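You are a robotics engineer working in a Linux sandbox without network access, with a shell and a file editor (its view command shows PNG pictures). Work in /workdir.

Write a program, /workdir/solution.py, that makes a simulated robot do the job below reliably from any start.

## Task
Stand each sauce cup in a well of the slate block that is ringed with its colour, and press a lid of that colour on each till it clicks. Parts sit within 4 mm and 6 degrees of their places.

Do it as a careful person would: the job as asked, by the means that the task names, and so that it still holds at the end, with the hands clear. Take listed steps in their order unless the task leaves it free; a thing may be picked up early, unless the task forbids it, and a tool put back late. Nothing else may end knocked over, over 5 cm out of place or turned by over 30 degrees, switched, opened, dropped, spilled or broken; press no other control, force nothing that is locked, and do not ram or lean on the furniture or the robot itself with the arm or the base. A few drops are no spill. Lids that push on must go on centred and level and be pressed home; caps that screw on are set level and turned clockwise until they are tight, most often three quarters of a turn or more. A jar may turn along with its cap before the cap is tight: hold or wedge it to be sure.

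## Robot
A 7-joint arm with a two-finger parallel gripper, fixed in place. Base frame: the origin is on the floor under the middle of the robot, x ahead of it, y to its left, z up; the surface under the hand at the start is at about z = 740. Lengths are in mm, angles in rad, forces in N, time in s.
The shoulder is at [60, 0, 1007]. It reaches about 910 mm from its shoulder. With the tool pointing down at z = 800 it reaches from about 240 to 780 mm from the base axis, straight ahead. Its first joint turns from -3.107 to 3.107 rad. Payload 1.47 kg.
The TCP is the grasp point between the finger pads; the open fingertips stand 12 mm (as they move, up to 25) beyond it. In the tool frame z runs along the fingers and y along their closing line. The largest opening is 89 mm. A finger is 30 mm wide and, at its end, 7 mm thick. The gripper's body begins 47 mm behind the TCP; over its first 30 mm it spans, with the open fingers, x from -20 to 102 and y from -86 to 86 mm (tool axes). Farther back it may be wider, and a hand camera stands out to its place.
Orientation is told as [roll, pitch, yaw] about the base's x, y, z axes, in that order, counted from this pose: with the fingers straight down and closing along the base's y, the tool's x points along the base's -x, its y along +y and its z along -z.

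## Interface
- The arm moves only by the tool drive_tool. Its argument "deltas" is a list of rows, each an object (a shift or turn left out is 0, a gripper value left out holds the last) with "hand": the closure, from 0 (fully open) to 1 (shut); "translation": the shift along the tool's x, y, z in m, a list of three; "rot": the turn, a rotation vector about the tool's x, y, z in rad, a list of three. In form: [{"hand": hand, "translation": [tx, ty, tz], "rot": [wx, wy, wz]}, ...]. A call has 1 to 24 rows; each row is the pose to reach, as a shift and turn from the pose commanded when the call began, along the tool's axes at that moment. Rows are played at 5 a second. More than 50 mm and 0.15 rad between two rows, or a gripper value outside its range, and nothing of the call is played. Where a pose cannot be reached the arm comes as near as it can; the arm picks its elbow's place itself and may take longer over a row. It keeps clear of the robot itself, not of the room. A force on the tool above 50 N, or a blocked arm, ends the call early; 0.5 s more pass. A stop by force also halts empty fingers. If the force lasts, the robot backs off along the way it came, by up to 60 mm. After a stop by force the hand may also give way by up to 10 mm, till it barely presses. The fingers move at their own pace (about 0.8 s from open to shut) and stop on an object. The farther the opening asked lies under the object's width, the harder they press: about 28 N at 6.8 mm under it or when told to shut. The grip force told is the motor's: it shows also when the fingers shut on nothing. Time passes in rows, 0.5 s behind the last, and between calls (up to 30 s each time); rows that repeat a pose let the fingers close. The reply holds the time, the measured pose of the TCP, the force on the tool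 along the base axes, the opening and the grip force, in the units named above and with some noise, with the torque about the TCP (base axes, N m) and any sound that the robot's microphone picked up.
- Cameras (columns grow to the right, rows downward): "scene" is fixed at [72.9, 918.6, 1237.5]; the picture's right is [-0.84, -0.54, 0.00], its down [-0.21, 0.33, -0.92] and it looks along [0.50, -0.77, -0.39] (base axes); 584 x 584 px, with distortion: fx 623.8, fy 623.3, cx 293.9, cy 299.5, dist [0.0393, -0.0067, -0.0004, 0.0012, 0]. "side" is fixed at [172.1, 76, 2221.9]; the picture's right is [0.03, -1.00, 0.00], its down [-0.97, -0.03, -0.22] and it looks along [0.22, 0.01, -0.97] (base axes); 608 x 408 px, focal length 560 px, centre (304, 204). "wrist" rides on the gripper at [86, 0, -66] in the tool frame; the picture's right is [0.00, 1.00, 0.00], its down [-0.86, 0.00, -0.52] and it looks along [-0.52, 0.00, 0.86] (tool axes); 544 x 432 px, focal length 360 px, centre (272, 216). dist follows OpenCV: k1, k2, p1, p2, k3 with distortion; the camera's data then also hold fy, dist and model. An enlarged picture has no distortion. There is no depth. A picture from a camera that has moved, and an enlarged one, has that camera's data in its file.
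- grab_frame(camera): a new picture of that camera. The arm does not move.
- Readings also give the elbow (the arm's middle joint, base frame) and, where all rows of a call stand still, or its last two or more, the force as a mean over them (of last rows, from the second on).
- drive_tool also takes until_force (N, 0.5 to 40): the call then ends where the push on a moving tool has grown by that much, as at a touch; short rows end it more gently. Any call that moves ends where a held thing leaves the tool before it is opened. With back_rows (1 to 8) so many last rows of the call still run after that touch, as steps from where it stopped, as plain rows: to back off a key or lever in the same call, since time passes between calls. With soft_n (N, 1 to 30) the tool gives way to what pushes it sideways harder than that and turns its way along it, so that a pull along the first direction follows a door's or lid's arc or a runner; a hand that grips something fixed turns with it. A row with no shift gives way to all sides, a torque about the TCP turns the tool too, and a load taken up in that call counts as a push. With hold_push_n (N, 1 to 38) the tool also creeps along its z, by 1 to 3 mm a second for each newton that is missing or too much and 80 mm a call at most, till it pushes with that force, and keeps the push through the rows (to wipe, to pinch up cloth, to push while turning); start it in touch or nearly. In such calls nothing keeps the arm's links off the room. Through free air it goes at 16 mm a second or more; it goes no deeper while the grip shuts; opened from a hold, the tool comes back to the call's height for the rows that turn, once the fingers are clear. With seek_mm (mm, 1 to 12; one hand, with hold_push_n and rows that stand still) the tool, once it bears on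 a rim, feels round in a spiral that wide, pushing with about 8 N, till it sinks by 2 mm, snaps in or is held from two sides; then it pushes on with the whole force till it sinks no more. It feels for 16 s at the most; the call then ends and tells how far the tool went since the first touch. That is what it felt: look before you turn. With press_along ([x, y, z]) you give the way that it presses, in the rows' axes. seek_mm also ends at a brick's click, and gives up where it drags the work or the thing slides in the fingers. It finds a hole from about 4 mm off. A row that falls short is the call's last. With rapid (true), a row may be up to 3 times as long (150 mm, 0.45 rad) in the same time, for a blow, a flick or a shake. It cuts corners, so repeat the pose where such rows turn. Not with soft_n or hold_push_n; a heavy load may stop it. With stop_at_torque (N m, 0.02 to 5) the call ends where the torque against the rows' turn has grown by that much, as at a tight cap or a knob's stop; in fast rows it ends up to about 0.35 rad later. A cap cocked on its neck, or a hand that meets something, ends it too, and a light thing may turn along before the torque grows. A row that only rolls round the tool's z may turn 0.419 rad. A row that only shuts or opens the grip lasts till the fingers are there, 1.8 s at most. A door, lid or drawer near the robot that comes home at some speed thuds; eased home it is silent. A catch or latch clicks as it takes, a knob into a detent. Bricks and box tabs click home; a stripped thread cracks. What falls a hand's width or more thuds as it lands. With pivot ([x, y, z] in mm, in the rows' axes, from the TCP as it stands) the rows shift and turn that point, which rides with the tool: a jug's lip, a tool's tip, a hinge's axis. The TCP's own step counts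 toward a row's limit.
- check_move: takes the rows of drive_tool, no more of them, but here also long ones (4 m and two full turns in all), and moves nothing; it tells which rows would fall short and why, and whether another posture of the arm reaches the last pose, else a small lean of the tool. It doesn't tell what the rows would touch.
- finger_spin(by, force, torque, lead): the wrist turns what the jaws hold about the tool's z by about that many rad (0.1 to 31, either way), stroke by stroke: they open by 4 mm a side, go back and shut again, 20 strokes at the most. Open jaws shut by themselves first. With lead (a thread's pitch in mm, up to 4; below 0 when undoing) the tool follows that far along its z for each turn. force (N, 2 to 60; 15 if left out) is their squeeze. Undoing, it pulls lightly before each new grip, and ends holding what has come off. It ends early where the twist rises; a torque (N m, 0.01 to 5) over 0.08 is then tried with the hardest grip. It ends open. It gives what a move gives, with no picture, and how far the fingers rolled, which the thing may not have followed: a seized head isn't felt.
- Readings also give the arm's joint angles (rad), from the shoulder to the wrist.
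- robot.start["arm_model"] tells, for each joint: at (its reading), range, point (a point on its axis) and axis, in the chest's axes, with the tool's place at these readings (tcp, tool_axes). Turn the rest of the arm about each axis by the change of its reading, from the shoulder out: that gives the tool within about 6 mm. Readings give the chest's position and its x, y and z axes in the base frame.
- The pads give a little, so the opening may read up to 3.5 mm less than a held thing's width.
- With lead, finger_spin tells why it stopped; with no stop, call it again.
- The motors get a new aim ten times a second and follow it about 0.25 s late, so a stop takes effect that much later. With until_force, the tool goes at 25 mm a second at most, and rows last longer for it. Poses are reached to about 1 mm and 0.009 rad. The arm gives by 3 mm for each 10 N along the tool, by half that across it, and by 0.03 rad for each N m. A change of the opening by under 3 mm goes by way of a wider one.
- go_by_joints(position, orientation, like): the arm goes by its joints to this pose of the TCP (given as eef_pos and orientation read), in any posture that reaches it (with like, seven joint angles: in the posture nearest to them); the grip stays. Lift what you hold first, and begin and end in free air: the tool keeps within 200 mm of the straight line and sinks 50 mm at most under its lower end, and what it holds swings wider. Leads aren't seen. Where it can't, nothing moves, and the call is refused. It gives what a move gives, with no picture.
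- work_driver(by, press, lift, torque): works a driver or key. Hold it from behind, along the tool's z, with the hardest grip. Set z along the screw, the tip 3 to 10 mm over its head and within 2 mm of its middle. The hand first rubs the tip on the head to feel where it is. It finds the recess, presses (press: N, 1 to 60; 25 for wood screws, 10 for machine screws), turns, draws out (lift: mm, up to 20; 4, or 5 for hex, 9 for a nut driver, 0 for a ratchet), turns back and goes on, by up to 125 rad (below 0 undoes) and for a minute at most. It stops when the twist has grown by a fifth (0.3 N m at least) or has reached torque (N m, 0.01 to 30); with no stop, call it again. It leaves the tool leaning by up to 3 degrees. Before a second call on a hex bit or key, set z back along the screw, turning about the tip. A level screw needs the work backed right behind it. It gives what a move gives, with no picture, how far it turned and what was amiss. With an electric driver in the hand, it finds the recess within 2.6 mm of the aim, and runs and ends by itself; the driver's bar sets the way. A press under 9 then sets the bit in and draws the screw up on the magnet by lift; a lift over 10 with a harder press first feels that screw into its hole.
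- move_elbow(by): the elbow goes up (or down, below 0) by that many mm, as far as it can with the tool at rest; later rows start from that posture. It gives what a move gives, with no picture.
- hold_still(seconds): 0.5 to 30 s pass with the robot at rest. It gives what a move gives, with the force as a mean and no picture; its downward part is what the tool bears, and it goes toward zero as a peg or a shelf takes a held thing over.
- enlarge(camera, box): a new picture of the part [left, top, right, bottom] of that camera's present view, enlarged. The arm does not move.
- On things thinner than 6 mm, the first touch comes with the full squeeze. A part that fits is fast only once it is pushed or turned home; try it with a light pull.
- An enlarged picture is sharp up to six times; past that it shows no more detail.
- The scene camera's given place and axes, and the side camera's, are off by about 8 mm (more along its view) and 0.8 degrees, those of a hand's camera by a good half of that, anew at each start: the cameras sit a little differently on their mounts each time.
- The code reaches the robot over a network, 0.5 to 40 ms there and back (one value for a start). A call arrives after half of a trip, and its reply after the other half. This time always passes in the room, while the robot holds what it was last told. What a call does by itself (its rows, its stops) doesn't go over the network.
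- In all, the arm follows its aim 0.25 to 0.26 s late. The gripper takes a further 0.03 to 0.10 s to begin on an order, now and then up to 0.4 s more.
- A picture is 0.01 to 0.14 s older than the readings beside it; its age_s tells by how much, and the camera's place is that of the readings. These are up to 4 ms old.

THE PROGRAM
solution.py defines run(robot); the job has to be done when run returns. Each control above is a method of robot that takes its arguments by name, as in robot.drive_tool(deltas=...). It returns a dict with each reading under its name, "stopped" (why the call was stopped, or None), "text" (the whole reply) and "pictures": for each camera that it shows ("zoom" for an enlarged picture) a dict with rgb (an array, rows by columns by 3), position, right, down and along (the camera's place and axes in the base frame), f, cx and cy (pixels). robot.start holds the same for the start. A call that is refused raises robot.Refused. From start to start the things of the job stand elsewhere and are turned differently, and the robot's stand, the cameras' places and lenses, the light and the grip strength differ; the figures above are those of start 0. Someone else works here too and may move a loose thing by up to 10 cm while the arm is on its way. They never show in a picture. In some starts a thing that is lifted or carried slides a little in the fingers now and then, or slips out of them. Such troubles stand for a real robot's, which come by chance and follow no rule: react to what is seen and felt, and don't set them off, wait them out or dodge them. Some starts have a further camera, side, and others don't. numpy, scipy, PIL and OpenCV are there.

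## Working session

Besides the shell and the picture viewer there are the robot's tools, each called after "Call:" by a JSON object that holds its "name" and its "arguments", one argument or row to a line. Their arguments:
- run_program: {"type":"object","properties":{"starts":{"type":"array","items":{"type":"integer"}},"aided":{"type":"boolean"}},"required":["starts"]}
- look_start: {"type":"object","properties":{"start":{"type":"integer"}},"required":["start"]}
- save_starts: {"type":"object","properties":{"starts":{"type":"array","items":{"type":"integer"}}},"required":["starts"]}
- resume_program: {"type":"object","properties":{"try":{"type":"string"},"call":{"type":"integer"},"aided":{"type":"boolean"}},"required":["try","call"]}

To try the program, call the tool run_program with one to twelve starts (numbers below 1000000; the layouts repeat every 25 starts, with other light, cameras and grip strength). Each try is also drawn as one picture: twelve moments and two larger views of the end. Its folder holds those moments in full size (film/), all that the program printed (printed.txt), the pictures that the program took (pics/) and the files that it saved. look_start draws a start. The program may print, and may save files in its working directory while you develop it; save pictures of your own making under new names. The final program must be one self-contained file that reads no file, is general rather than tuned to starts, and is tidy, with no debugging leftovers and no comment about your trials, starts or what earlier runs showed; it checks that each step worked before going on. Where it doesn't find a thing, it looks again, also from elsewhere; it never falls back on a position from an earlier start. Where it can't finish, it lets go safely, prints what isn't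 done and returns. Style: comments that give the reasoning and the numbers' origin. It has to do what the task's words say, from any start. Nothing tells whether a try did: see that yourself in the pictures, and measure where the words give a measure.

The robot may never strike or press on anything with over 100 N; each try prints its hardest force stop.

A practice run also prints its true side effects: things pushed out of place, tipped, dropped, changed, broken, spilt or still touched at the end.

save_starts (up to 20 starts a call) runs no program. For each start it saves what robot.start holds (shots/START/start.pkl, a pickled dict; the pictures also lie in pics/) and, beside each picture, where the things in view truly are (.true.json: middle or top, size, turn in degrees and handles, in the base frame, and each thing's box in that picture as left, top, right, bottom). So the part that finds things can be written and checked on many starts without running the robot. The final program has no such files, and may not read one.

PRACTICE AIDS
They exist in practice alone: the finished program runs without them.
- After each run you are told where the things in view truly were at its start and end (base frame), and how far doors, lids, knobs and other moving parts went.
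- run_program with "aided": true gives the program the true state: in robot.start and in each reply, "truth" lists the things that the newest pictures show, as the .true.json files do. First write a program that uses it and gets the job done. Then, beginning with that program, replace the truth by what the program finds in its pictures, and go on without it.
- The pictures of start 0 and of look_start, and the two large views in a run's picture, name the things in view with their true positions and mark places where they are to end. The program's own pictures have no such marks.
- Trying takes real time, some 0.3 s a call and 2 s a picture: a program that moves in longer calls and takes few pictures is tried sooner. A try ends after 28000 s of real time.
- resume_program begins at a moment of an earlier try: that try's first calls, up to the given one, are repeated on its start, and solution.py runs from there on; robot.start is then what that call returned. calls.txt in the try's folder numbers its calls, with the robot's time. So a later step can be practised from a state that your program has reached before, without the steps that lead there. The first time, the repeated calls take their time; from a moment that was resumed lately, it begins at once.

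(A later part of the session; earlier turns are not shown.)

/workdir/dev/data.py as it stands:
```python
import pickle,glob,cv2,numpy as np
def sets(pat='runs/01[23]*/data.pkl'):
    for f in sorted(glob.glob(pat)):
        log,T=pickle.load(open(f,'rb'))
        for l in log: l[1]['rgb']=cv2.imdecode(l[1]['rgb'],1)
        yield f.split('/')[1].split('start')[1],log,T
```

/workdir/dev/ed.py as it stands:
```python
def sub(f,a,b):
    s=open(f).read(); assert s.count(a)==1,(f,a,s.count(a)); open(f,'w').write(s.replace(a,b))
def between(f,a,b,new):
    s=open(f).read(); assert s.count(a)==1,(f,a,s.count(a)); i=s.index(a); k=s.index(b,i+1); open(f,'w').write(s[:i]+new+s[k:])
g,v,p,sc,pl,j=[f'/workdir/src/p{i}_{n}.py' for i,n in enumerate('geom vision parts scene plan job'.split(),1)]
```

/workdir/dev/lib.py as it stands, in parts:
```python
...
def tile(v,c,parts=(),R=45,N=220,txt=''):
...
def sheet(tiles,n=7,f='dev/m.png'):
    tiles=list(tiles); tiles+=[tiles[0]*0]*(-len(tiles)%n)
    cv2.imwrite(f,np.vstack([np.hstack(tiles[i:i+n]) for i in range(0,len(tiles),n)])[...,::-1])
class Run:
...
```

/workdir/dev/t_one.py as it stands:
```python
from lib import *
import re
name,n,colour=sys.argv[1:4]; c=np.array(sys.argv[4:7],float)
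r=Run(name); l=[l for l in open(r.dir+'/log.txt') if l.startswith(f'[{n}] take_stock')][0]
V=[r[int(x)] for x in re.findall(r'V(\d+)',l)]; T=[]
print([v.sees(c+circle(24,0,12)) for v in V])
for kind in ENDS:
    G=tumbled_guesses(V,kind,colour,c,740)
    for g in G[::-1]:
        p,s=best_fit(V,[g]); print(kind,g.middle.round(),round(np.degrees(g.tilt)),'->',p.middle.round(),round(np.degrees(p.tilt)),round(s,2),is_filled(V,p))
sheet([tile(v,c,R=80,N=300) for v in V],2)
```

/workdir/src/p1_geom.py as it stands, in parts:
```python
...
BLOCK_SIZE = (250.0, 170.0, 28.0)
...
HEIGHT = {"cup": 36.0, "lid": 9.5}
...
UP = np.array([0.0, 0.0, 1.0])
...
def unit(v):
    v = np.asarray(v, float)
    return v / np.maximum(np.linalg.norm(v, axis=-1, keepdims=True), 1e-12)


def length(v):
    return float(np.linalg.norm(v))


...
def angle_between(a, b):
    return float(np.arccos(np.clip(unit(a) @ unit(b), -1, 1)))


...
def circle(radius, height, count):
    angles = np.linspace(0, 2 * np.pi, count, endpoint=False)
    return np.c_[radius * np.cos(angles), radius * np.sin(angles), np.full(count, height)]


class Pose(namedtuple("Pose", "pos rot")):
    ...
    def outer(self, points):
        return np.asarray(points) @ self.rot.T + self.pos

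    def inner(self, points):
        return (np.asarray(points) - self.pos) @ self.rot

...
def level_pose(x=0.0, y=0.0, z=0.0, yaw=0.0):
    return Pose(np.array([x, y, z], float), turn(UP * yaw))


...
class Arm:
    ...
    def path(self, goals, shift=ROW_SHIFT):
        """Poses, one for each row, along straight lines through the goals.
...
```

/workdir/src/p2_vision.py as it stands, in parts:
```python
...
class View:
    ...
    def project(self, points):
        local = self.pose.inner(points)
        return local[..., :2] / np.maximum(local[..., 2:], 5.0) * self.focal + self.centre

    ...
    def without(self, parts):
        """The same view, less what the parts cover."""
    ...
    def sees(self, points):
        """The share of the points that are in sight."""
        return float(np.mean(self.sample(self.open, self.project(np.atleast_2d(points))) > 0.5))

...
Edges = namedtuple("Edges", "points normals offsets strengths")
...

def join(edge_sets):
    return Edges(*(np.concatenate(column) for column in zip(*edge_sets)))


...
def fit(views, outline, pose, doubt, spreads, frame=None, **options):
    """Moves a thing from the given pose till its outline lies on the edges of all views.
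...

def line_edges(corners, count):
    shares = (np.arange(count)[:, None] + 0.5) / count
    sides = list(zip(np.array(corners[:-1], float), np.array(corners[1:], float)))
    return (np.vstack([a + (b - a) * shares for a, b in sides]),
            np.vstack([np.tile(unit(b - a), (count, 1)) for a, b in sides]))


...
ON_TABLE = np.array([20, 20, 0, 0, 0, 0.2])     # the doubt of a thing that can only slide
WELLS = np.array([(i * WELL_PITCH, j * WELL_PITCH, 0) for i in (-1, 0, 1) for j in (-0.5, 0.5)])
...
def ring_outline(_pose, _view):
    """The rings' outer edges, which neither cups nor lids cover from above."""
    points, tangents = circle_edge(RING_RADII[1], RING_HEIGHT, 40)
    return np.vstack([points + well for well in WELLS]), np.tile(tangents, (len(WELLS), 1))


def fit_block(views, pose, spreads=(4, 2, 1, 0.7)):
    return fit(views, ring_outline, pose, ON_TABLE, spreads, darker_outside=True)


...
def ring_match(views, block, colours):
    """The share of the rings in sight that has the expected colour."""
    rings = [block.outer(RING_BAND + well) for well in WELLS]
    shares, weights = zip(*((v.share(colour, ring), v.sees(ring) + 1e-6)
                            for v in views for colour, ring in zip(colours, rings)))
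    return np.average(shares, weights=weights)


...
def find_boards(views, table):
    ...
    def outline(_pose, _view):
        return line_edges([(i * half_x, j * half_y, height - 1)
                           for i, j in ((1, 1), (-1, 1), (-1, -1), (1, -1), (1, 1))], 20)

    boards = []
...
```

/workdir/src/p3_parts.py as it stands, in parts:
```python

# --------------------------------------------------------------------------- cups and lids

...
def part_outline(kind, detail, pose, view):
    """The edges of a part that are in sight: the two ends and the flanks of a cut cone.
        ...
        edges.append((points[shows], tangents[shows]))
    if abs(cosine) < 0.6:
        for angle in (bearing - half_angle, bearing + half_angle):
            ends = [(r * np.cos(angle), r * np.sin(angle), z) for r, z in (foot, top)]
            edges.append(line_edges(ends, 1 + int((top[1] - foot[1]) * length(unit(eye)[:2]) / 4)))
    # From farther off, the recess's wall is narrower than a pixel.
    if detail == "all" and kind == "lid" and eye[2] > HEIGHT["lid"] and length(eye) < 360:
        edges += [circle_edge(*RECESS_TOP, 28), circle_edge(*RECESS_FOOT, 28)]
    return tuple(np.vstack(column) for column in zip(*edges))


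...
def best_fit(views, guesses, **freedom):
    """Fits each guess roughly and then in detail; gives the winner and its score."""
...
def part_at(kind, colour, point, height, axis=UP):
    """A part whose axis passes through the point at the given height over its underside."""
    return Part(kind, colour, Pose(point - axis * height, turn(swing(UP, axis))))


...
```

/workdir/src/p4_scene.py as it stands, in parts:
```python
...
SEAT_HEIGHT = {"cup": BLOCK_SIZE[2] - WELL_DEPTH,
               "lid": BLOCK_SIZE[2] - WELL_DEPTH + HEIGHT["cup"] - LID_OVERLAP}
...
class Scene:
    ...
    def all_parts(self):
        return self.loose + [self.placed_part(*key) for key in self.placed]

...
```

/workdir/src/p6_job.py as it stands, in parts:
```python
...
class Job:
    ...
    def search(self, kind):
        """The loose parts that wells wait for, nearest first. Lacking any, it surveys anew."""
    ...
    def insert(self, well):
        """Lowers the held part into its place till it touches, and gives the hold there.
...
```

Call:
{"name": "run_program", "arguments": {
  "starts": [7,9,105,14,117,102],
  "aided": true
}}

```text
start 7: the program ran to its end; ended at 982 s after 940 calls; force stops 0; side effects: none; picture: runs/026_start7/film.png
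truly, at the start (base frame, mm): slate sauce block middle [416.0, 122.0, 754.0], turned 18.0 degrees; tartar sauce cup middle [337.0, 360.0, 758.0], turned -93.0 degrees; hot sauce cup middle [634.0, 485.0, 762.0], turned 157.0 degrees; tartar sauce cup middle [710.0, 197.0, 758.0], turned -74.0 degrees; mustard sauce cup middle [544.0, 294.0, 766.0], turned -160.0 degrees; tartar sauce cup middle [722.0, 461.0, 766.0], turned -52.0 degrees; hot sauce cup middle [513.0, 481.0, 763.0], turned 67.0 degrees; cream cup lid middle [705.0, -282.0, 749.0], turned 10.0 degrees; red cup lid middle [673.0, 84.0, 745.0], turned 148.0 degrees; cream cup lid middle [737.0, -202.0, 752.0], turned 169.0 degrees; yellow cup lid middle [504.0, -90.0, 753.0], turned -67.0 degrees; cream cup lid middle [638.0, -115.0, 753.0], turned -148.0 degrees; red cup lid middle [521.0, -269.0, 751.0], turned 5.0 degrees
truly, at the end (base frame, mm): slate sauce block middle [416.0, 122.0, 754.0], turned 18.0 degrees; tartar sauce cup middle [403.0, 162.0, 773.0], turned -122.0 degrees; hot sauce cup middle [352.0, 327.0, 758.0], turned 128.0 degrees; tartar sauce cup middle [327.0, 135.0, 770.0], turned -74.0 degrees; mustard sauce cup middle [352.0, 58.0, 770.0], turned -160.0 degrees; tartar sauce cup middle [480.0, 188.0, 770.0], turned -50.0 degrees; hot sauce cup middle [508.0, 110.0, 770.0], turned 68.0 degrees; cream cup lid middle [705.0, -282.0, 749.0], turned 10.0 degrees; red cup lid middle [508.0, 110.0, 787.0], turned 148.0 degrees; cream cup lid middle [480.0, 188.0, 787.0], turned 169.0 degrees; yellow cup lid middle [352.0, 58.0, 787.0], turned -69.0 degrees; cream cup lid middle [327.0, 135.0, 787.0], turned -147.0 degrees; red cup lid middle [521.0, -269.0, 751.0], turned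 5.0 degrees; brown cup board middle [610.0, 370.0, 744.0], turned -90.0 degrees; sauce cup leaflet middle [865.0, 105.0, 873.0], turned -90.0 degrees; blue lid board middle [610.0, -160.0, 744.0], turned -90.0 degrees
Setback: the cream cup is not in the fingers.
Setback: the red cup does not go into its place.
Setback: the red cup does not go into its place.
Setback: the red cup does not go into its place.
Setback: the red cup does not go into its place.
Setback: the red cup does not go into its place.
Setback: the red cup cannot be put in place as it is held.
Setback: the red cup cannot be put in place as it is held.
Setback: the red cup cannot be put in place as it is held.
Setback: the red cup does not go into its place.
Setback: the yellow lid is not in the fingers.
Setback: the red cup does not go into its place.
Setback: the red cup does not go into its place.
Setback: the red cup cannot be put in place as it is held.
Setback: the red cup cannot be put in place as it is held.
Setback: the red cup is not in the fingers.
Not in place: a cream cup, a red cup, a cream lid, a red lid.
calls 940 pics 161 t 981.8 cpu 77 elbow 1080.9

start 9: the program ran to its end; ended at 512 s after 478 calls; force stops 0; side effects: none; picture: runs/026_start9/film.png
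truly, at the start (base frame, mm): slate sauce block middle [535.0, 11.0, 754.0], turned 161.0 degrees; tartar sauce cup middle [495.0, 228.0, 766.0], turned -98.0 degrees; hot sauce cup middle [722.0, 440.0, 758.0], turned -104.0 degrees; tartar sauce cup middle [617.0, 246.0, 766.0], turned 55.0 degrees; mustard sauce cup middle [707.0, 212.0, 766.0], turned 125.0 degrees; tartar sauce cup middle [399.0, 253.0, 758.0], turned 41.0 degrees; hot sauce cup middle [536.0, 372.0, 766.0], turned 82.0 degrees; cream cup lid middle [504.0, -308.0, 753.0], turned 163.0 degrees; red cup lid middle [487.0, -394.0, 745.0], turned 166.0 degrees; cream cup lid middle [695.0, -339.0, 753.0], turned -62.0 degrees; yellow cup lid middle [811.0, -285.0, 745.0], turned -103.0 degrees; cream cup lid middle [702.0, -176.0, 753.0], turned 119.0 degrees; red cup lid middle [602.0, -258.0, 753.0], turned -175.0 degrees; brown cup board middle [612.0, 280.0, 744.0], turned -89.0 degrees; sauce cup leaflet middle [865.0, 10.0, 873.0], turned -91.0 degrees; blue lid board middle [610.0, -260.0, 744.0], turned -90.0 degrees
truly, at the end (base frame, mm): slate sauce block middle [535.0, 11.0, 754.0], turned 161.0 degrees; tartar sauce cup middle [599.0, -54.0, 770.0], turned -99.0 degrees; hot sauce cup middle [473.0, 78.0, 770.0], turned -98.0 degrees; tartar sauce cup middle [446.0, -1.0, 770.0], turned 56.0 degrees; mustard sauce cup middle [628.0, 22.0, 770.0], turned 128.0 degrees; tartar sauce cup middle [550.0, 50.0, 770.0], turned 41.0 degrees; hot sauce cup middle [522.0, -28.0, 770.0], turned 83.0 degrees; cream cup lid middle [599.0, -54.0, 787.0], turned 168.0 degrees; red cup lid middle [522.0, -28.0, 787.0], turned 166.0 degrees; cream cup lid middle [550.0, 50.0, 787.0], turned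 -62.0 degrees; yellow cup lid middle [628.0, 22.0, 787.0], turned -103.0 degrees; cream cup lid middle [446.0, -1.0, 787.0], turned 121.0 degrees; red cup lid middle [473.0, 78.0, 787.0], turned -175.0 degrees; sauce cup leaflet middle [865.0, 10.0, 873.0], turned -91.0 degrees; brown cup board middle [612.0, 280.0, 744.0], turned -89.0 degrees; blue lid board middle [610.0, -260.0, 744.0], turned -90.0 degrees
Setback: the red cup is not in the fingers.
Setback: the cream lid is not in the fingers.
All cups stand in their wells, and all lids have clicked on.
calls 478 pics 91 t 512.1 cpu 27 elbow 1070.4

start 105: the program ran to its end; ended at 620 s after 544 calls; force stops 0; side effects: none; picture: runs/026_start105/film.png
truly, at the start (base frame, mm): slate sauce block middle [605.0, 5.0, 754.0], turned -90.0 degrees; tartar sauce cup middle [693.0, 206.0, 766.0], turned -105.0 degrees; hot sauce cup middle [625.0, 394.0, 758.0], turned 67.0 degrees; tartar sauce cup middle [505.0, 175.0, 766.0], turned 156.0 degrees; mustard sauce cup middle [705.0, 443.0, 758.0], turned 169.0 degrees; tartar sauce cup middle [545.0, 442.0, 758.0], turned 14.0 degrees; hot sauce cup middle [369.0, 243.0, 758.0], turned 149.0 degrees; cream cup lid middle [478.0, -294.0, 751.0], turned 101.0 degrees; red cup lid middle [490.0, -381.0, 749.0], turned -121.0 degrees; cream cup lid middle [608.0, -376.0, 750.0], turned 28.0 degrees; yellow cup lid middle [495.0, -177.0, 752.0], turned -100.0 degrees; cream cup lid middle [419.0, 37.0, 745.0], turned 139.0 degrees; red cup lid middle [711.0, -227.0, 753.0], turned -120.0 degrees; brown cup board middle [610.0, 270.0, 744.0], turned -90.0 degrees
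truly, at the end (base frame, mm): slate sauce block middle [605.0, 5.0, 754.0], turned -90.0 degrees; tartar sauce cup middle [564.0, 6.0, 770.0], turned -106.0 degrees; hot sauce cup middle [647.0, 5.0, 770.0], turned 86.0 degrees; tartar sauce cup middle [647.0, -77.0, 770.0], turned 156.0 degrees; mustard sauce cup middle [566.0, 88.0, 770.0], turned -178.0 degrees; tartar sauce cup middle [647.0, 89.0, 770.0], turned -9.0 degrees; hot sauce cup middle [564.0, -76.0, 770.0], turned 149.0 degrees; cream cup lid middle [564.0, 6.0, 787.0], turned 99.0 degrees; red cup lid middle [564.0, -76.0, 787.0], turned -123.0 degrees; cream cup lid middle [647.0, -77.0, 787.0], turned 28.0 degrees; yellow cup lid middle [566.0, 88.0, 787.0], turned -113.0 degrees; cream cup lid middle [647.0, 89.0, 787.0], turned 147.0 degrees; red cup lid middle [647.0, 5.0, 787.0], turned -120.0 degrees; sauce cup leaflet middle [865.0, 5.0, 873.0], turned -90.0 degrees; brown cup board middle [610.0, 270.0, 744.0], turned -90.0 degrees; blue lid board middle [610.0, -260.0, 744.0], turned -90.0 degrees
Setback: the red cup is not in the fingers.
Setback: the cream cup is not in the fingers.
Setback: the cream lid is not in the fingers.
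Setback: the yellow lid is no longer where it was.
All cups stand in their wells, and all lids have clicked on.
calls 544 pics 103 t 620.1 cpu 45 elbow 1098.7

start 14: the program ran to its end; ended at 639 s after 584 calls; force stops 0; side effects: none; picture: runs/026_start14/film.png
truly, at the start (base frame, mm): slate sauce block middle [566.0, -7.0, 754.0], turned -173.0 degrees; tartar sauce cup middle [770.0, 251.0, 766.0], turned -93.0 degrees; hot sauce cup middle [410.0, 143.0, 758.0], turned -171.0 degrees; tartar sauce cup middle [542.0, 141.0, 758.0], turned -109.0 degrees; mustard sauce cup middle [772.0, 395.0, 764.0], turned -41.0 degrees; tartar sauce cup middle [580.0, 321.0, 766.0], turned -178.0 degrees; hot sauce cup middle [466.0, 384.0, 758.0], turned -17.0 degrees; cream cup lid middle [578.0, -306.0, 753.0], turned -90.0 degrees; red cup lid middle [622.0, -203.0, 753.0], turned 154.0 degrees; cream cup lid middle [708.0, -295.0, 753.0], turned 37.0 degrees; yellow cup lid middle [798.0, -317.0, 750.0], turned -6.0 degrees; cream cup lid middle [475.0, -340.0, 745.0], turned 178.0 degrees; red cup lid middle [556.0, -393.0, 745.0], turned 81.0 degrees; brown cup board middle [661.0, 285.0, 744.0], turned -89.0 degrees
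truly, at the end (base frame, mm): slate sauce block middle [566.0, -7.0, 754.0], turned -173.0 degrees; tartar sauce cup middle [561.0, 33.0, 770.0], turned -93.0 degrees; hot sauce cup middle [479.0, 24.0, 770.0], turned -168.0 degrees; tartar sauce cup middle [654.0, -37.0, 770.0], turned -108.0 degrees; mustard sauce cup middle [642.0, 43.0, 770.0], turned -42.0 degrees; tartar sauce cup middle [490.0, -59.0, 770.0], turned -179.0 degrees; hot sauce cup middle [571.0, -46.0, 770.0], turned -16.0 degrees; cream cup lid middle [561.0, 33.0, 787.0], turned -90.0 degrees; red cup lid middle [479.0, 24.0, 787.0], turned 153.0 degrees; cream cup lid middle [490.0, -59.0, 787.0], turned 37.0 degrees; yellow cup lid middle [642.0, 43.0, 787.0], turned 54.0 degrees; cream cup lid middle [654.0, -37.0, 787.0], turned 180.0 degrees; red cup lid middle [571.0, -46.0, 787.0], turned 81.0 degrees; sauce cup leaflet middle [909.0, -14.0, 873.0], turned -90.0 degrees; blue lid board middle [660.0, -260.0, 744.0], turned -90.0 degrees; brown cup board middle [661.0, 285.0, 744.0], turned -89.0 degrees
Setback: the red cup is not in the fingers.
Setback: the yellow lid is not in the fingers.
Setback: the yellow lid is not in the fingers.
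All cups stand in their wells, and all lids have clicked on.
calls 584 pics 111 t 639.2 cpu 38 elbow 983.7

start 117: the program ran to its end; ended at 651 s after 587 calls; force stops 0; side effects: none; picture: runs/026_start117/film.png
truly, at the start (base frame, mm): slate sauce block middle [605.0, -45.0, 754.0], turned -90.0 degrees; tartar sauce cup middle [705.0, 153.0, 766.0], turned -69.0 degrees; hot sauce cup middle [720.0, 330.0, 764.0], turned -143.0 degrees; tartar sauce cup middle [729.0, -12.0, 758.0], turned 91.0 degrees; mustard sauce cup middle [403.0, 140.0, 758.0], turned -39.0 degrees; tartar sauce cup middle [545.0, 335.0, 762.0], turned -164.0 degrees; hot sauce cup middle [563.0, 207.0, 766.0], turned 1.0 degrees; cream cup lid middle [685.0, -491.0, 745.0], turned 26.0 degrees; red cup lid middle [611.0, -353.0, 753.0], turned 3.0 degrees; cream cup lid middle [407.0, -347.0, 745.0], turned 105.0 degrees; yellow cup lid middle [427.0, -154.0, 745.0], turned 87.0 degrees; cream cup lid middle [558.0, -255.0, 753.0], turned -175.0 degrees; red cup lid middle [567.0, -469.0, 745.0], turned -106.0 degrees; brown cup board middle [610.0, 220.0, 744.0], turned -90.0 degrees
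truly, at the end (base frame, mm): slate sauce block middle [605.0, -45.0, 754.0], turned -90.0 degrees; tartar sauce cup middle [646.0, -126.0, 770.0], turned -68.0 degrees; hot sauce cup middle [648.0, -44.0, 770.0], turned -157.0 degrees; tartar sauce cup middle [564.0, -45.0, 770.0], turned 94.0 degrees; mustard sauce cup middle [565.0, 38.0, 770.0], turned -38.0 degrees; tartar sauce cup middle [647.0, 36.0, 770.0], turned -160.0 degrees; hot sauce cup middle [565.0, -127.0, 770.0], turned 2.0 degrees; cream cup lid middle [646.0, -126.0, 787.0], turned 27.0 degrees; red cup lid middle [648.0, -44.0, 787.0], turned 26.0 degrees; cream cup lid middle [564.0, -45.0, 787.0], turned 105.0 degrees; yellow cup lid middle [565.0, 38.0, 787.0], turned 88.0 degrees; cream cup lid middle [647.0, 36.0, 787.0], turned -175.0 degrees; red cup lid middle [565.0, -127.0, 787.0], turned -109.0 degrees; sauce cup leaflet middle [866.0, -27.0, 873.0], turned -90.0 degrees; brown cup board middle [610.0, 220.0, 744.0], turned -90.0 degrees; blue lid board middle [610.0, -310.0, 744.0], turned -90.0 degrees
Setback: the red cup is not in the fingers.
Setback: the red lid is not in the fingers.
Setback: the red lid is not in the fingers.
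All cups stand in their wells, and all lids have clicked on.
calls 587 pics 112 t 650.6 cpu 53 elbow 1067.6

start 102: the program ran to its end; ended at 640 s after 574 calls; force stops 0; side effects: none; picture: runs/026_start102/film.png
truly, at the start (base frame, mm): slate sauce block middle [605.0, 55.0, 754.0], turned -90.0 degrees; tartar sauce cup middle [561.0, 330.0, 766.0], turned 58.0 degrees; hot sauce cup middle [453.0, 126.0, 758.0], turned -72.0 degrees; tartar sauce cup middle [458.0, 23.0, 758.0], turned 83.0 degrees; mustard sauce cup middle [800.0, 444.0, 758.0], turned 124.0 degrees; tartar sauce cup middle [389.0, 221.0, 758.0], turned -176.0 degrees; hot sauce cup middle [588.0, 469.0, 758.0], turned -155.0 degrees; cream cup lid middle [407.0, -264.0, 745.0], turned 42.0 degrees; red cup lid middle [425.0, -162.0, 745.0], turned 83.0 degrees; cream cup lid middle [723.0, -251.0, 753.0], turned 83.0 degrees; yellow cup lid middle [469.0, -63.0, 745.0], turned 93.0 degrees; cream cup lid middle [628.0, -209.0, 753.0], turned -68.0 degrees; red cup lid middle [747.0, -374.0, 745.0], turned 158.0 degrees; blue lid board middle [610.0, -210.0, 744.0], turned -90.0 degrees
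truly, at the end (base frame, mm): slate sauce block middle [605.0, 55.0, 754.0], turned -90.0 degrees; tartar sauce cup middle [647.0, -26.0, 770.0], turned 58.0 degrees; hot sauce cup middle [648.0, 56.0, 770.0], turned -73.0 degrees; tartar sauce cup middle [647.0, 138.0, 770.0], turned 84.0 degrees; mustard sauce cup middle [566.0, 138.0, 770.0], turned 133.0 degrees; tartar sauce cup middle [564.0, 55.0, 770.0], turned -151.0 degrees; hot sauce cup middle [565.0, -26.0, 770.0], turned -155.0 degrees; cream cup lid middle [647.0, -26.0, 787.0], turned 42.0 degrees; red cup lid middle [648.0, 56.0, 787.0], turned 83.0 degrees; cream cup lid middle [564.0, 55.0, 787.0], turned 75.0 degrees; yellow cup lid middle [566.0, 138.0, 787.0], turned 93.0 degrees; cream cup lid middle [647.0, 138.0, 787.0], turned -67.0 degrees; red cup lid middle [565.0, -26.0, 787.0], turned 151.0 degrees; sauce cup leaflet middle [865.0, 55.0, 873.0], turned -90.0 degrees; brown cup board middle [616.0, 336.0, 744.0], turned -95.0 degrees; blue lid board middle [610.0, -210.0, 744.0], turned -90.0 degrees
Setback: the cream cup is no longer where it was.
Setback: the cream cup is not in the fingers.
Setback: the yellow cup is not in the fingers.
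Setback: the cream lid is not in the fingers.
Setback: the red lid is not in the fingers.
All cups stand in their wells, and all lids have clicked on.
calls 574 pics 108 t 640.0 cpu 56 elbow 1013.8
```

```bash
cd /workdir; f=runs/026_start7/log.txt; grep -m1 -A12 INJECT $f | cut -c1-150; grep 'truth tartar' $f | awk '$NF>20' | head -3;  grep -m1 -A14 '!! stand_cup' $f | grep 'weak\|take_stock\|inspect' | cut -c1-150; grep -m1 -B9 'cannot be put' $f | cut -c1-200; tail -14 $f | grep -v fit| cut -c1-160 | head -3;  python3 - <<'E'
import sys; sys.path.insert(0,'dev')
from lib import *
r=Run('026_start7'); got=[];T=[]; c=np.array([403,162,773.])
for i,(n,*_) in enumerate(r.V):
    if n>250:
        v=r[i]; d=unit(v.pose.pos-c)
        if v.sees(c+circle(30,0,12))>.9 and d[2]>.57 and all(angle_between(d,e)>.3 for e in got) and len(got)<5:
            got.append(d); T.append(tile(v,c,R=60,N=200,txt=f'V{i} {length(v.pose.pos-c):.0f}'))
sheet(T,5)
E
```

```text
[100] !! INJECT drop cream cup [-18.1  55.2   0. ]
[101]       truth tartar sauce cup (403.0, 162.0, 773.0) 81
[103] !! stand_cup the cream cup is not in the fingers
[103] recover [] -> None  0.0s
[106] unwind [] -> None [0.351, -0.269, 0.026, 2.103, 0.005, 1.306, -0.007] [ 431.9  148.2 1042. ] 0.0s
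[114]    fit [V22, V23] 1 cream cup [402.1 161.2 771.8] T1.4 d [-0.8  0.1  0.1] 0.29
[114]    weak cream cup [402.8 161.1 773.6] T37.4 True 0.43
[114]    fit [V22, V23] 1 cream cup [402.1 161.2 771.8] T1.4 d [-0.8  0.1  0.1] 0.29
[114]    weak cream cup [401.5 156.9 769.6] T41.5 True 0.42
[114] take_stock [[V22, V23]] -> None red lid [ 520.9 -268.5  749.2] T4.3; cream cup [709.6 197.3 760.7] T3.2; cream lid [ 637.2 -114.4  755.2] T2.1; 
[114] inspect [cream cup [408.1 138.1 759.7] T0.0] -> None  4.1s
[117] unwind [] -> None [0.496, -0.262, 0.01, 2.098, 0.0, 1.311, -0.005] [ 410.1  193.7 1041.5] 0.0s
[125] take_stock [[V24, V25]] -> None cream cup [710.  197.4 760.6] T0.8; red lid [ 520.9 -268.5  749.2] T4.3; cream lid [ 637.2 -114.4  755.2] T2.1; 
[101]       truth tartar sauce cup (403.0, 162.0, 773.0) 81
[298]       truth tartar sauce cup (403.0, 162.0, 773.0) 80
[114]    weak cream cup [402.8 161.1 773.6] T37.4 True 0.43
[114]    weak cream cup [401.5 156.9 769.6] T41.5 True 0.42
[114] take_stock [[V22, V23]] -> None red lid [ 520.9 -268.5  749.2] T4.3; cream cup [709.6 197.3 760.7] T3.2; cream lid [ 637.2 -114.4  755.2] T2.1; 
[114] inspect [cream cup [408.1 138.1 759.7] T0.0] -> None  4.1s
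[125] take_stock [[V24, V25]] -> None cream cup [710.  197.4 760.6] T0.8; red lid [ 520.9 -268.5  749.2] T4.3; cream lid [ 637.2 -114.4  755.2] T2.1; 
[125] inspect [cream cup [709.6 197.3 760.7] T3.2] -> cream cup [710.  197.4 760.6] T0.8  0.5s
[448] take_stock [[V78, V79]] -> None red cup [358.8 310.5 760.2] T1.6; red lid [ 520.9 -268.5  749.2] T4.3; cream lid [ 637.2 -114.4  755.2] T2.1; cream lid [ 735.9 -201.2  754.9] T15.0; cream lid [ 
[448] inspect [red cup [358.3 309.6 759.4] T0.5] -> red cup [358.8 310.5 760.2] T1.6  0.6s
[449] to_grip [red cup [358.8 310.5 760.2] T1.6] -> Hold([358.2 310.  789.1] lean2 tw0.03 sl300 op65.0 way1)  0.3s
[453]    fit [V80] 1 red cup [359.  311.  759.6] T1.5 d [ 0.2  0.5 -0.6] 0.77
[454] feel [[358.1 310.1 801.1] lean2 tw0.03 sl299, 4.00, 5] -> False at [358.6 309.5 799.7] F [-0.3 -0.2  0. ] [] op 64.8 0.0s
[455] feel [[358.2 310.  789.1] lean2 tw0.03 sl300, 4.00, 3] -> False at [358.3 310.5 790.2] F [ 0.3 -0.6  0.4] [] op 64.8 0.0s
[457]    fit [V81] 1 red cup [358.8 310.4 759.4] T2.6 d [-0.1 -0.3 -0.9] 0.73
[459]       truth hot sauce cup (358.0, 311.0, 827.0) 0
[459] pick [red cup [358.8 310.5 760.2] T1.6] -> None held [-1.  -0.1 19.8] ax [ -1.1   0.6 -57.3] op 47.8 J [ 0.7  0.   0.1  2.4 -0.   0.7 -0. ] 0.4s
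[459] !! aim the red cup cannot be put in place as it is held
[932] measure_seated [[V157, V158], lid, 1] -> True  0.0s
[932] measure_seated [[V157, V158], lid, 5] -> True  0.0s
[932] review_block [] -> None  0.2s
```

View /workdir/dev/m.png

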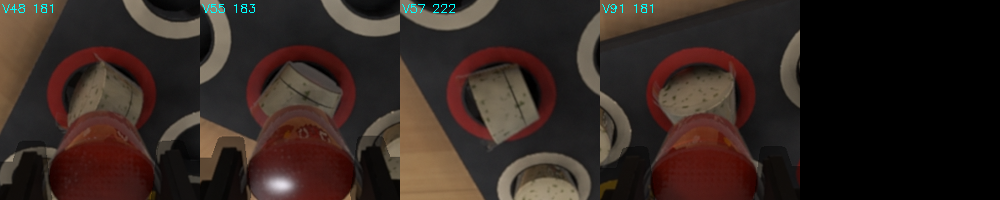

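```bash
cd /workdir; cat >> dev/t_one.py <<'E'
if len(sys.argv)>7:
    t=np.radians(float(sys.argv[7])); R=sorted((best_fit(V,[part_at('cup',colour,c,18,a)]) for a in circle(np.sin(t),np.cos(t),36)),key=itemgetter(1))[-2:]
    for p,s in R: print('true',p.middle,np.degrees(p.tilt),p.pose.axis,s)
    def tl(v):
        im=tile(v,c,R=50,N=300); px=v.project(c); r=50*v.focal/v.pose.inner(c)[2]
        for q in (v.project(p.pose.outer(part_outline('cup','all',p.pose,v)[0]))-px+r)*150/r: cv2.circle(im,tuple(np.int32(q.round()).tolist()),1,(0,255,0),-1)
        return im
    sheet([tl(v) for v in V],2)
E
python3 dev/t_one.py 026_start7 114 cream 403 162 773 81 | grep -v ^lid; for s in 9 105 14 117 102; do echo == $s; grep -A7 'INJECT' runs/026_start$s/log.txt | grep 'truth' | cut -c1-80; grep -B1 '!! .*not in the f' runs/026_start$s/log.txt | grep -v '^--' | cut -c1-90; done
```

```text
[1.0, 1.0]
cup [402. 155. 765.] 32 -> [403. 156. 769.] 42 0.39 True
cup [399. 155. 765.] 32 -> [401. 156. 769.] 41 0.41 True
cup [399. 152. 765.] 48 -> [403. 152. 767.] 48 0.41 True
cup [396. 152. 765.] 48 -> [403. 152. 767.] 48 0.4 True
cup [404. 161. 770.] 16 -> [404. 159. 770.] 30 0.38 True
cup [401. 158. 770.] 48 -> [402. 158. 771.] 43 0.41 True
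cup [402. 150. 760.] 32 -> [403. 152. 766.] 45 0.41 True
cup [404. 160. 775.] 64 -> [402. 160. 773.] 58 0.35 True
true [402.83 161.45 774.36] 78.36845511609911 [-0.29  0.94  0.2 ] 0.5626972143080532
true [402.77 161.42 774.28] 78.31711904506915 [-0.29  0.94  0.2 ] 0.566508199677029
== 9
[221]       truth hot sauce cup (519.0, 131.0, 758.0) 0
[343]       truth cream cup lid (544.0, 23.0, 785.0) 28
[221]       truth hot sauce cup (519.0, 131.0, 758.0) 0
[223] !! stand_cup the red cup is not in the fingers
[343]       truth cream cup lid (544.0, 23.0, 785.0) 28
[345] !! press_lid the cream lid is not in the fingers
== 105
[165]       truth hot sauce cup (642.0, 8.0, 777.0) 50
[357]       truth cream cup lid (578.0, -47.0, 785.0) 26
[165]       truth hot sauce cup (642.0, 8.0, 777.0) 50
[167] !! stand_cup the red cup is not in the fingers
[254]       truth tartar sauce cup (571.0, 211.0, 769.0) 80
[255] !! aim the cream cup is not in the fingers
[357]       truth cream cup lid (578.0, -47.0, 785.0) 26
[359] !! press_lid the cream lid is not in the fingers
== 14
[102]       truth hot sauce cup (557.0, -32.0, 786.0) 0
[505]       truth yellow cup lid (594.0, 88.0, 767.0) 61
[102]       truth hot sauce cup (557.0, -32.0, 786.0) 0
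[104] !! stand_cup the red cup is not in the fingers
[470]       truth yellow cup lid (348.0, 259.0, 745.0) 0
[471] !! survey the yellow lid is not in the fingers
[505]       truth yellow cup lid (594.0, 88.0, 767.0) 61
[507] !! press_lid the yellow lid is not in the fingers
== 117
[224]       truth hot sauce cup (680.0, -7.0, 789.0) 81
[224]       truth tartar sauce cup (646.0, 36.0, 770.0) 0
[518]       truth red cup lid (563.0, -188.0, 764.0) 26
[224]       truth tartar sauce cup (646.0, 36.0, 770.0) 0
[226] !! stand_cup the red cup is not in the fingers
[425]       truth red cup lid (617.0, -290.0, 753.0) 0
[426] !! aim the red lid is not in the fingers
[518]       truth red cup lid (563.0, -188.0, 764.0) 26
[520] !! press_lid the red lid is not in the fingers
== 102
[182]       truth tartar sauce cup (468.0, 123.0, 761.0) 80
[440]       truth cream cup lid (597.0, -7.0, 784.0) 25
[182]       truth tartar sauce cup (468.0, 123.0, 761.0) 80
[184] !! stand_cup the cream cup is not in the fingers
[280]       truth mustard sauce cup (359.0, 450.0, 761.0) 80
[280] !! feel the yellow cup is not in the fingers
[440]       truth cream cup lid (597.0, -7.0, 784.0) 25
[442] !! press_lid the cream lid is not in the fingers
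[522]       truth red cup lid (631.0, -171.0, 753.0) 0
[523] !! aim the red lid is not in the fingers
```

View /workdir/dev/m.png

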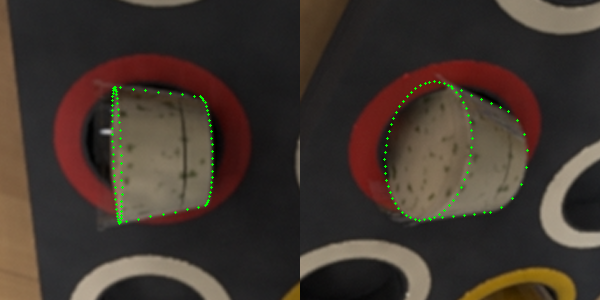

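```bash
cd /workdir; grep -B14 '!! feel the yellow cup' runs/026_start102/log.txt | cut -c1-170; grep -B9 '!! survey' runs/026_start14/log.txt | cut -c1-150; sed -i 's/\[-8:\]\]/[-24:]]/' src/p3_parts.py; python3 dev/t_one.py 026_start7 114 cream 408.1 138.1 759.7 | grep -n '^cup' | sort -k12 -n | awk '$(NF-1)>0.45'; python3 dev/t_one.py 026_start7 114 cream 403 162 762 | grep -n '^cup' | awk '$(NF-1)>0.45'
```

```text
[258] measure_seated [[V51], cup, 1] -> True  0.0s
[258] stand_cup [1] -> None  0.2s
[266] take_stock [[V52, V53]] -> None yellow cup [799.9 444.4 758.5] T1.0; cream lid [ 627.5 -208.2  753.1] T0.8; red lid [ 747.1 -373.6  749. ] T9.3; red lid [ 424.9 -16
[266] inspect [yellow cup [800.4 444.5 759.9] T7.2] -> yellow cup [799.9 444.4 758.5] T1.0  0.6s
[267] to_grip [yellow cup [799.9 444.4 758.5] T1.0] -> Hold([795.4 442.1 791.5] lean43 tw-0.01 sl9 op65.0 way1)  0.3s
[271]    fit [V54] 1 yellow cup [799.8 444.2 758.2] T0.9 d [-0.  -0.2 -0.3] 0.94
[272] feel [[795.4 442.2 803.5] lean43 tw-0.01 sl10, 4.00, 5] -> False at [795.5 442.5 804.5] F [-0.1  0.2  0.5] [] op 65.1 0.0s
[273] feel [[795.4 442.1 791.5] lean43 tw-0.01 sl9, 4.00, 3] -> False at [793.8 444.  788.5] F [-0.4 -0.2 -0.3] [] op 65.1 0.0s
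[275]    fit [V55] 1 yellow cup [800.1 444.4 758. ] T0.7 d [ 0.2 -0.  -0.5] 0.97
[276]       truth mustard sauce cup (799.0, 447.0, 758.0) 0
[277]       truth mustard sauce cup (799.0, 448.0, 826.0) 0
[277] pick [yellow cup [799.9 444.4 758.5] T1.0] -> None held [-9.7 -0.  18.2] ax [ 39.6   0.1 -41.4] op 47.8 J [ 0.6  1.2 -0.2  0.8  0.2  0.4 -0.1] 0.3s
[279]       truth mustard sauce cup (399.0, 467.0, 827.0) 1
[280]       truth mustard sauce cup (359.0, 450.0, 761.0) 80
[280] !! feel the yellow cup is not in the fingers
[451]       truth yellow cup lid (475.0, -272.0, 1049.0) 4
[454]       truth yellow cup lid (344.0, -404.0, 1047.0) 4
[458]       truth yellow cup lid (299.0, -330.0, 1050.0) 16
[459]       truth yellow cup lid (299.0, -330.0, 1050.0) 15
[462]       truth yellow cup lid (449.0, -125.0, 1048.0) 15
[466]       truth yellow cup lid (447.0, 126.0, 1048.0) 15
[470]    STOP t: 510.7 eef_pos: [304.0, 327.7, 1071.1] orientation: [0.005, 0.41, -2.211] contact_force: [0.1, 0.2, 0.5] ft_torque: [0.01, 0.0, 0.0] o
[470]    heard thud
[470]       truth yellow cup lid (348.0, 259.0, 745.0) 0
[471] !! survey the yellow lid is not in the fingers
22:cup [403. 162. 775.] 81 -> [403. 161. 774.] 78 0.57 True
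23:cup [403. 159. 775.] 81 -> [403. 161. 774.] 78 0.56 True
25:cup [403. 162. 775.] 64 -> [403. 161. 774.] 78 0.56 True
```

```bash
cd /workdir; sed -i 's/\[-24:\]\]/[-30:]]/' src/p3_parts.py; python3 - <<'E'
import sys,re; sys.path.insert(0,'dev')
from lib import *
T=[]
for f in sorted(glob.glob('runs/02[3-6]*/log.txt')):
    L=open(f).read().splitlines()
    for i,l in enumerate(L):
        if '   block' in l and min(map(float,l.split()[2:4]))<.48:
            print(f[5:-8],l,L[i-1][:40]); m=re.search(r'measure_held \[V(\d+)',L[i-1])
            if m and len(T)<8: T.append(cv2.resize(Run(f[5:-8])[int(m[1])].rgb.astype(np.uint8),None,fx=.5,fy=.5))
sheet(T,4)
E
```

```text
023_start209 [459]    block 0.43 0.80 [535.2  10.1 740.5] [459] measure_held [V93] -> None held [-
023_start210 [529]    block 0.39 0.97 [503.  -30.4 739.9] [529] measure_held [V105] -> None held [
023_start214 [397]    block 0.47 0.73 [565.3  -7.1 740.6] [397] measure_held [V78] -> None held [-
023_start221 [401]    block 0.33 1.00 [445.  -43.6 741. ] [401] measure_held [V79] -> None held [-
025_start234 [673]    block 0.43 0.77 [534.9  10.1 740.2] [673] measure_held [V118] -> None held [
026_start14 [429]    block 0.32 0.79 [565.2  -6.8 741. ] [429] measure_held [V82] -> None held [-
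026_start9 [427]    block 0.44 0.86 [534.7  10.5 741.2] [427] measure_held [V82] -> None held [-
```

View /workdir/dev/m.png

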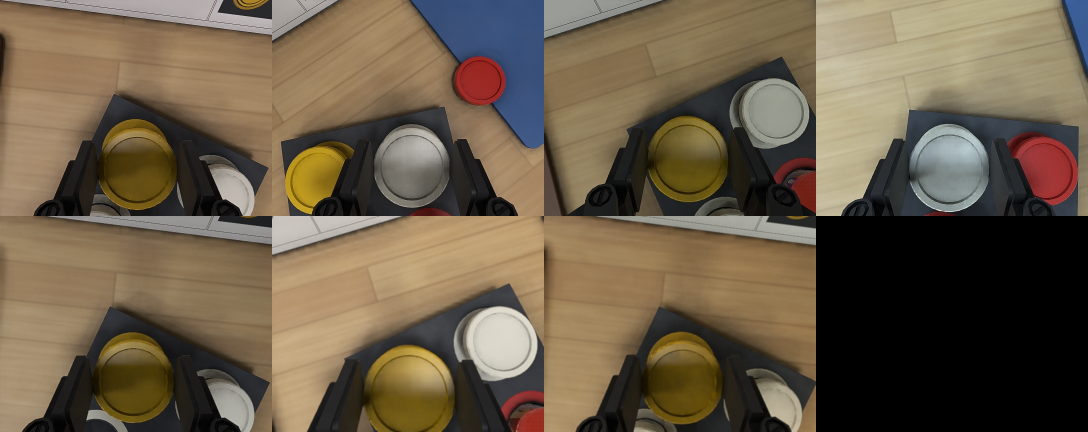

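```bash
cd /workdir/dev; python3 - <<'E'
from ed import *
sub(v,'''def fit_block(views, pose, spreads=(4, 2, 1, 0.7)):
    return fit(views, ring_outline,''','''def block_outline(pose, view):
    """The rings, and those edges of the slate that stand out against the table behind it.

    They run clockwise, so that their dark side is the same as the rings'.
    """
    points, tangents = rectangle_edges(*BLOCK_SIZE, 40)
    far = np.sum((pose.inner(view.pose.pos) - points) * np.cross(UP, tangents), axis=1) < 0
    return stack([ring_outline(pose, view), (points[far], tangents[far])])


def fit_block(views, pose, spreads=(4, 2, 1, 0.7)):
    return fit(views, block_outline,''')
between(v,'''def line_edges(''','''# ------''','''def stack(edge_sets):
    return tuple(np.concatenate(column) for column in zip(*edge_sets))


def line_edges(corners, count):
    corners, shares = np.array(corners, float), (np.arange(count)[:, None] + 0.5) / count
    return stack((a + (b - a) * shares, np.tile(unit(b - a), (count, 1)))
                 for a, b in zip(corners, corners[1:]))


def rectangle_edges(size_x, size_y, height, count):
    return line_edges([(i * size_x / 2, j * size_y / 2, height)
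                       for i, j in ((1, 1), (1, -1), (-1, -1), (-1, 1), (1, 1))], count)


''')
sub(v,'''def stack(edge_sets):
    return tuple(np.concatenate(column) for column in zip(*edge_sets))


def line_edges''','def line_edges')
sub(v,'''def join(edge_sets):
    return Edges(*(np.concatenate(column) for column in zip(*edge_sets)))
''','''def stack(edge_sets):
    return tuple(np.concatenate(column) for column in zip(*edge_sets))


def join(edge_sets):
    return Edges(*stack(edge_sets))
''')
sub(v,'''        return line_edges([(i * half_x, j * half_y, height - 1)
                           for i, j in ((1, 1), (-1, 1), (-1, -1), (1, -1), (1, 1))], 20)
''','''        return rectangle_edges(2 * half_x, 2 * half_y, height - 1, 20)
''')
sub(p,'''    return tuple(np.vstack(column) for column in zip(*edges))''','''    return stack(edges)''')
E
cd ..; cat > dev/t_blk.py <<'E'
from lib import *
import re
out=[]
for f in sorted(glob.glob('runs/02[34]*/log.txt')+glob.glob('runs/026_start14/log.txt')):
    L=open(f).read().splitlines(); r=Run(f[5:-8]); sc=r.scene
    sc.rings=eval(re.search(r"\['.*'\]",[l for l in L if 'get_to_know' in l][0]).group(0))
    ref=fit([r[i] for i in range(8,12)],ring_outline,r.block,ON_TABLE,(2,1,.7),darker_outside=True).pose; sc.block=ref; last=None
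    for l in L:
        m=re.match(r'\[\d+\] (stand_cup|press_lid) \[(\d)\]',l)
        if m: k=m[1][-3:]; w=int(m[2]); sc.placed[k,w]=level_pose(*WELLS[w][:2],SEAT_HEIGHT[k])
        m=re.search(r'fit \[V(\d+)\] \d+ (\w+) (\w+) \[(.*?)\]',l)
        if m: last=m
        m=re.match(r'\[\d+\] aim \[(\d)\]',l)
        if m:
            w=int(m[1]); held=part_at(last[3],last[2],np.array(last[4].split(),float),HEIGHT[last[3]]/2)
            v=[r[int(last[1])].without([held]+sc.all_parts())]; row=[last[3]=='lid']
            for o in (ring_outline,block_outline):
                F=fit(v,o,ref,ON_TABLE,(4,2,1,.7),darker_outside=True); d=F.pose.outer(WELLS[w])-ref.outer(WELLS[w]); row+=[F.score,length(d),d@v[0].tool.rot[:,0]]
            out.append(row+[ring_match(v,ref,sc.rings)])
o=np.array(out)
for k in (0,1): print(np.percentile(o[o[:,0]==k,1:],[0,5,50,95,100],axis=0))
E
python3 dev/t_blk.py
```

```text
[[ 0.8   0.03 -0.61  0.72  0.04 -0.59  0.96]
 [ 0.91  0.09 -0.43  0.83  0.08 -0.45  0.99]
 [ 0.97  0.24 -0.1   0.94  0.25 -0.08  1.  ]
 [ 0.99  0.52  0.26  0.98  0.5   0.27  1.  ]
 [ 0.99  0.66  0.42  0.99  0.75  0.43  1.  ]]
[[ 0.42  0.02 -0.63  0.73  0.04 -0.66  0.67]
 [ 0.76  0.08 -0.44  0.83  0.08 -0.43  0.75]
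 [ 0.97  0.25 -0.07  0.95  0.25 -0.07  0.95]
 [ 0.98  0.56  0.26  0.98  0.53  0.28  1.  ]
 [ 0.99  0.71  0.4   0.98  0.84  0.43  1.  ]]
```

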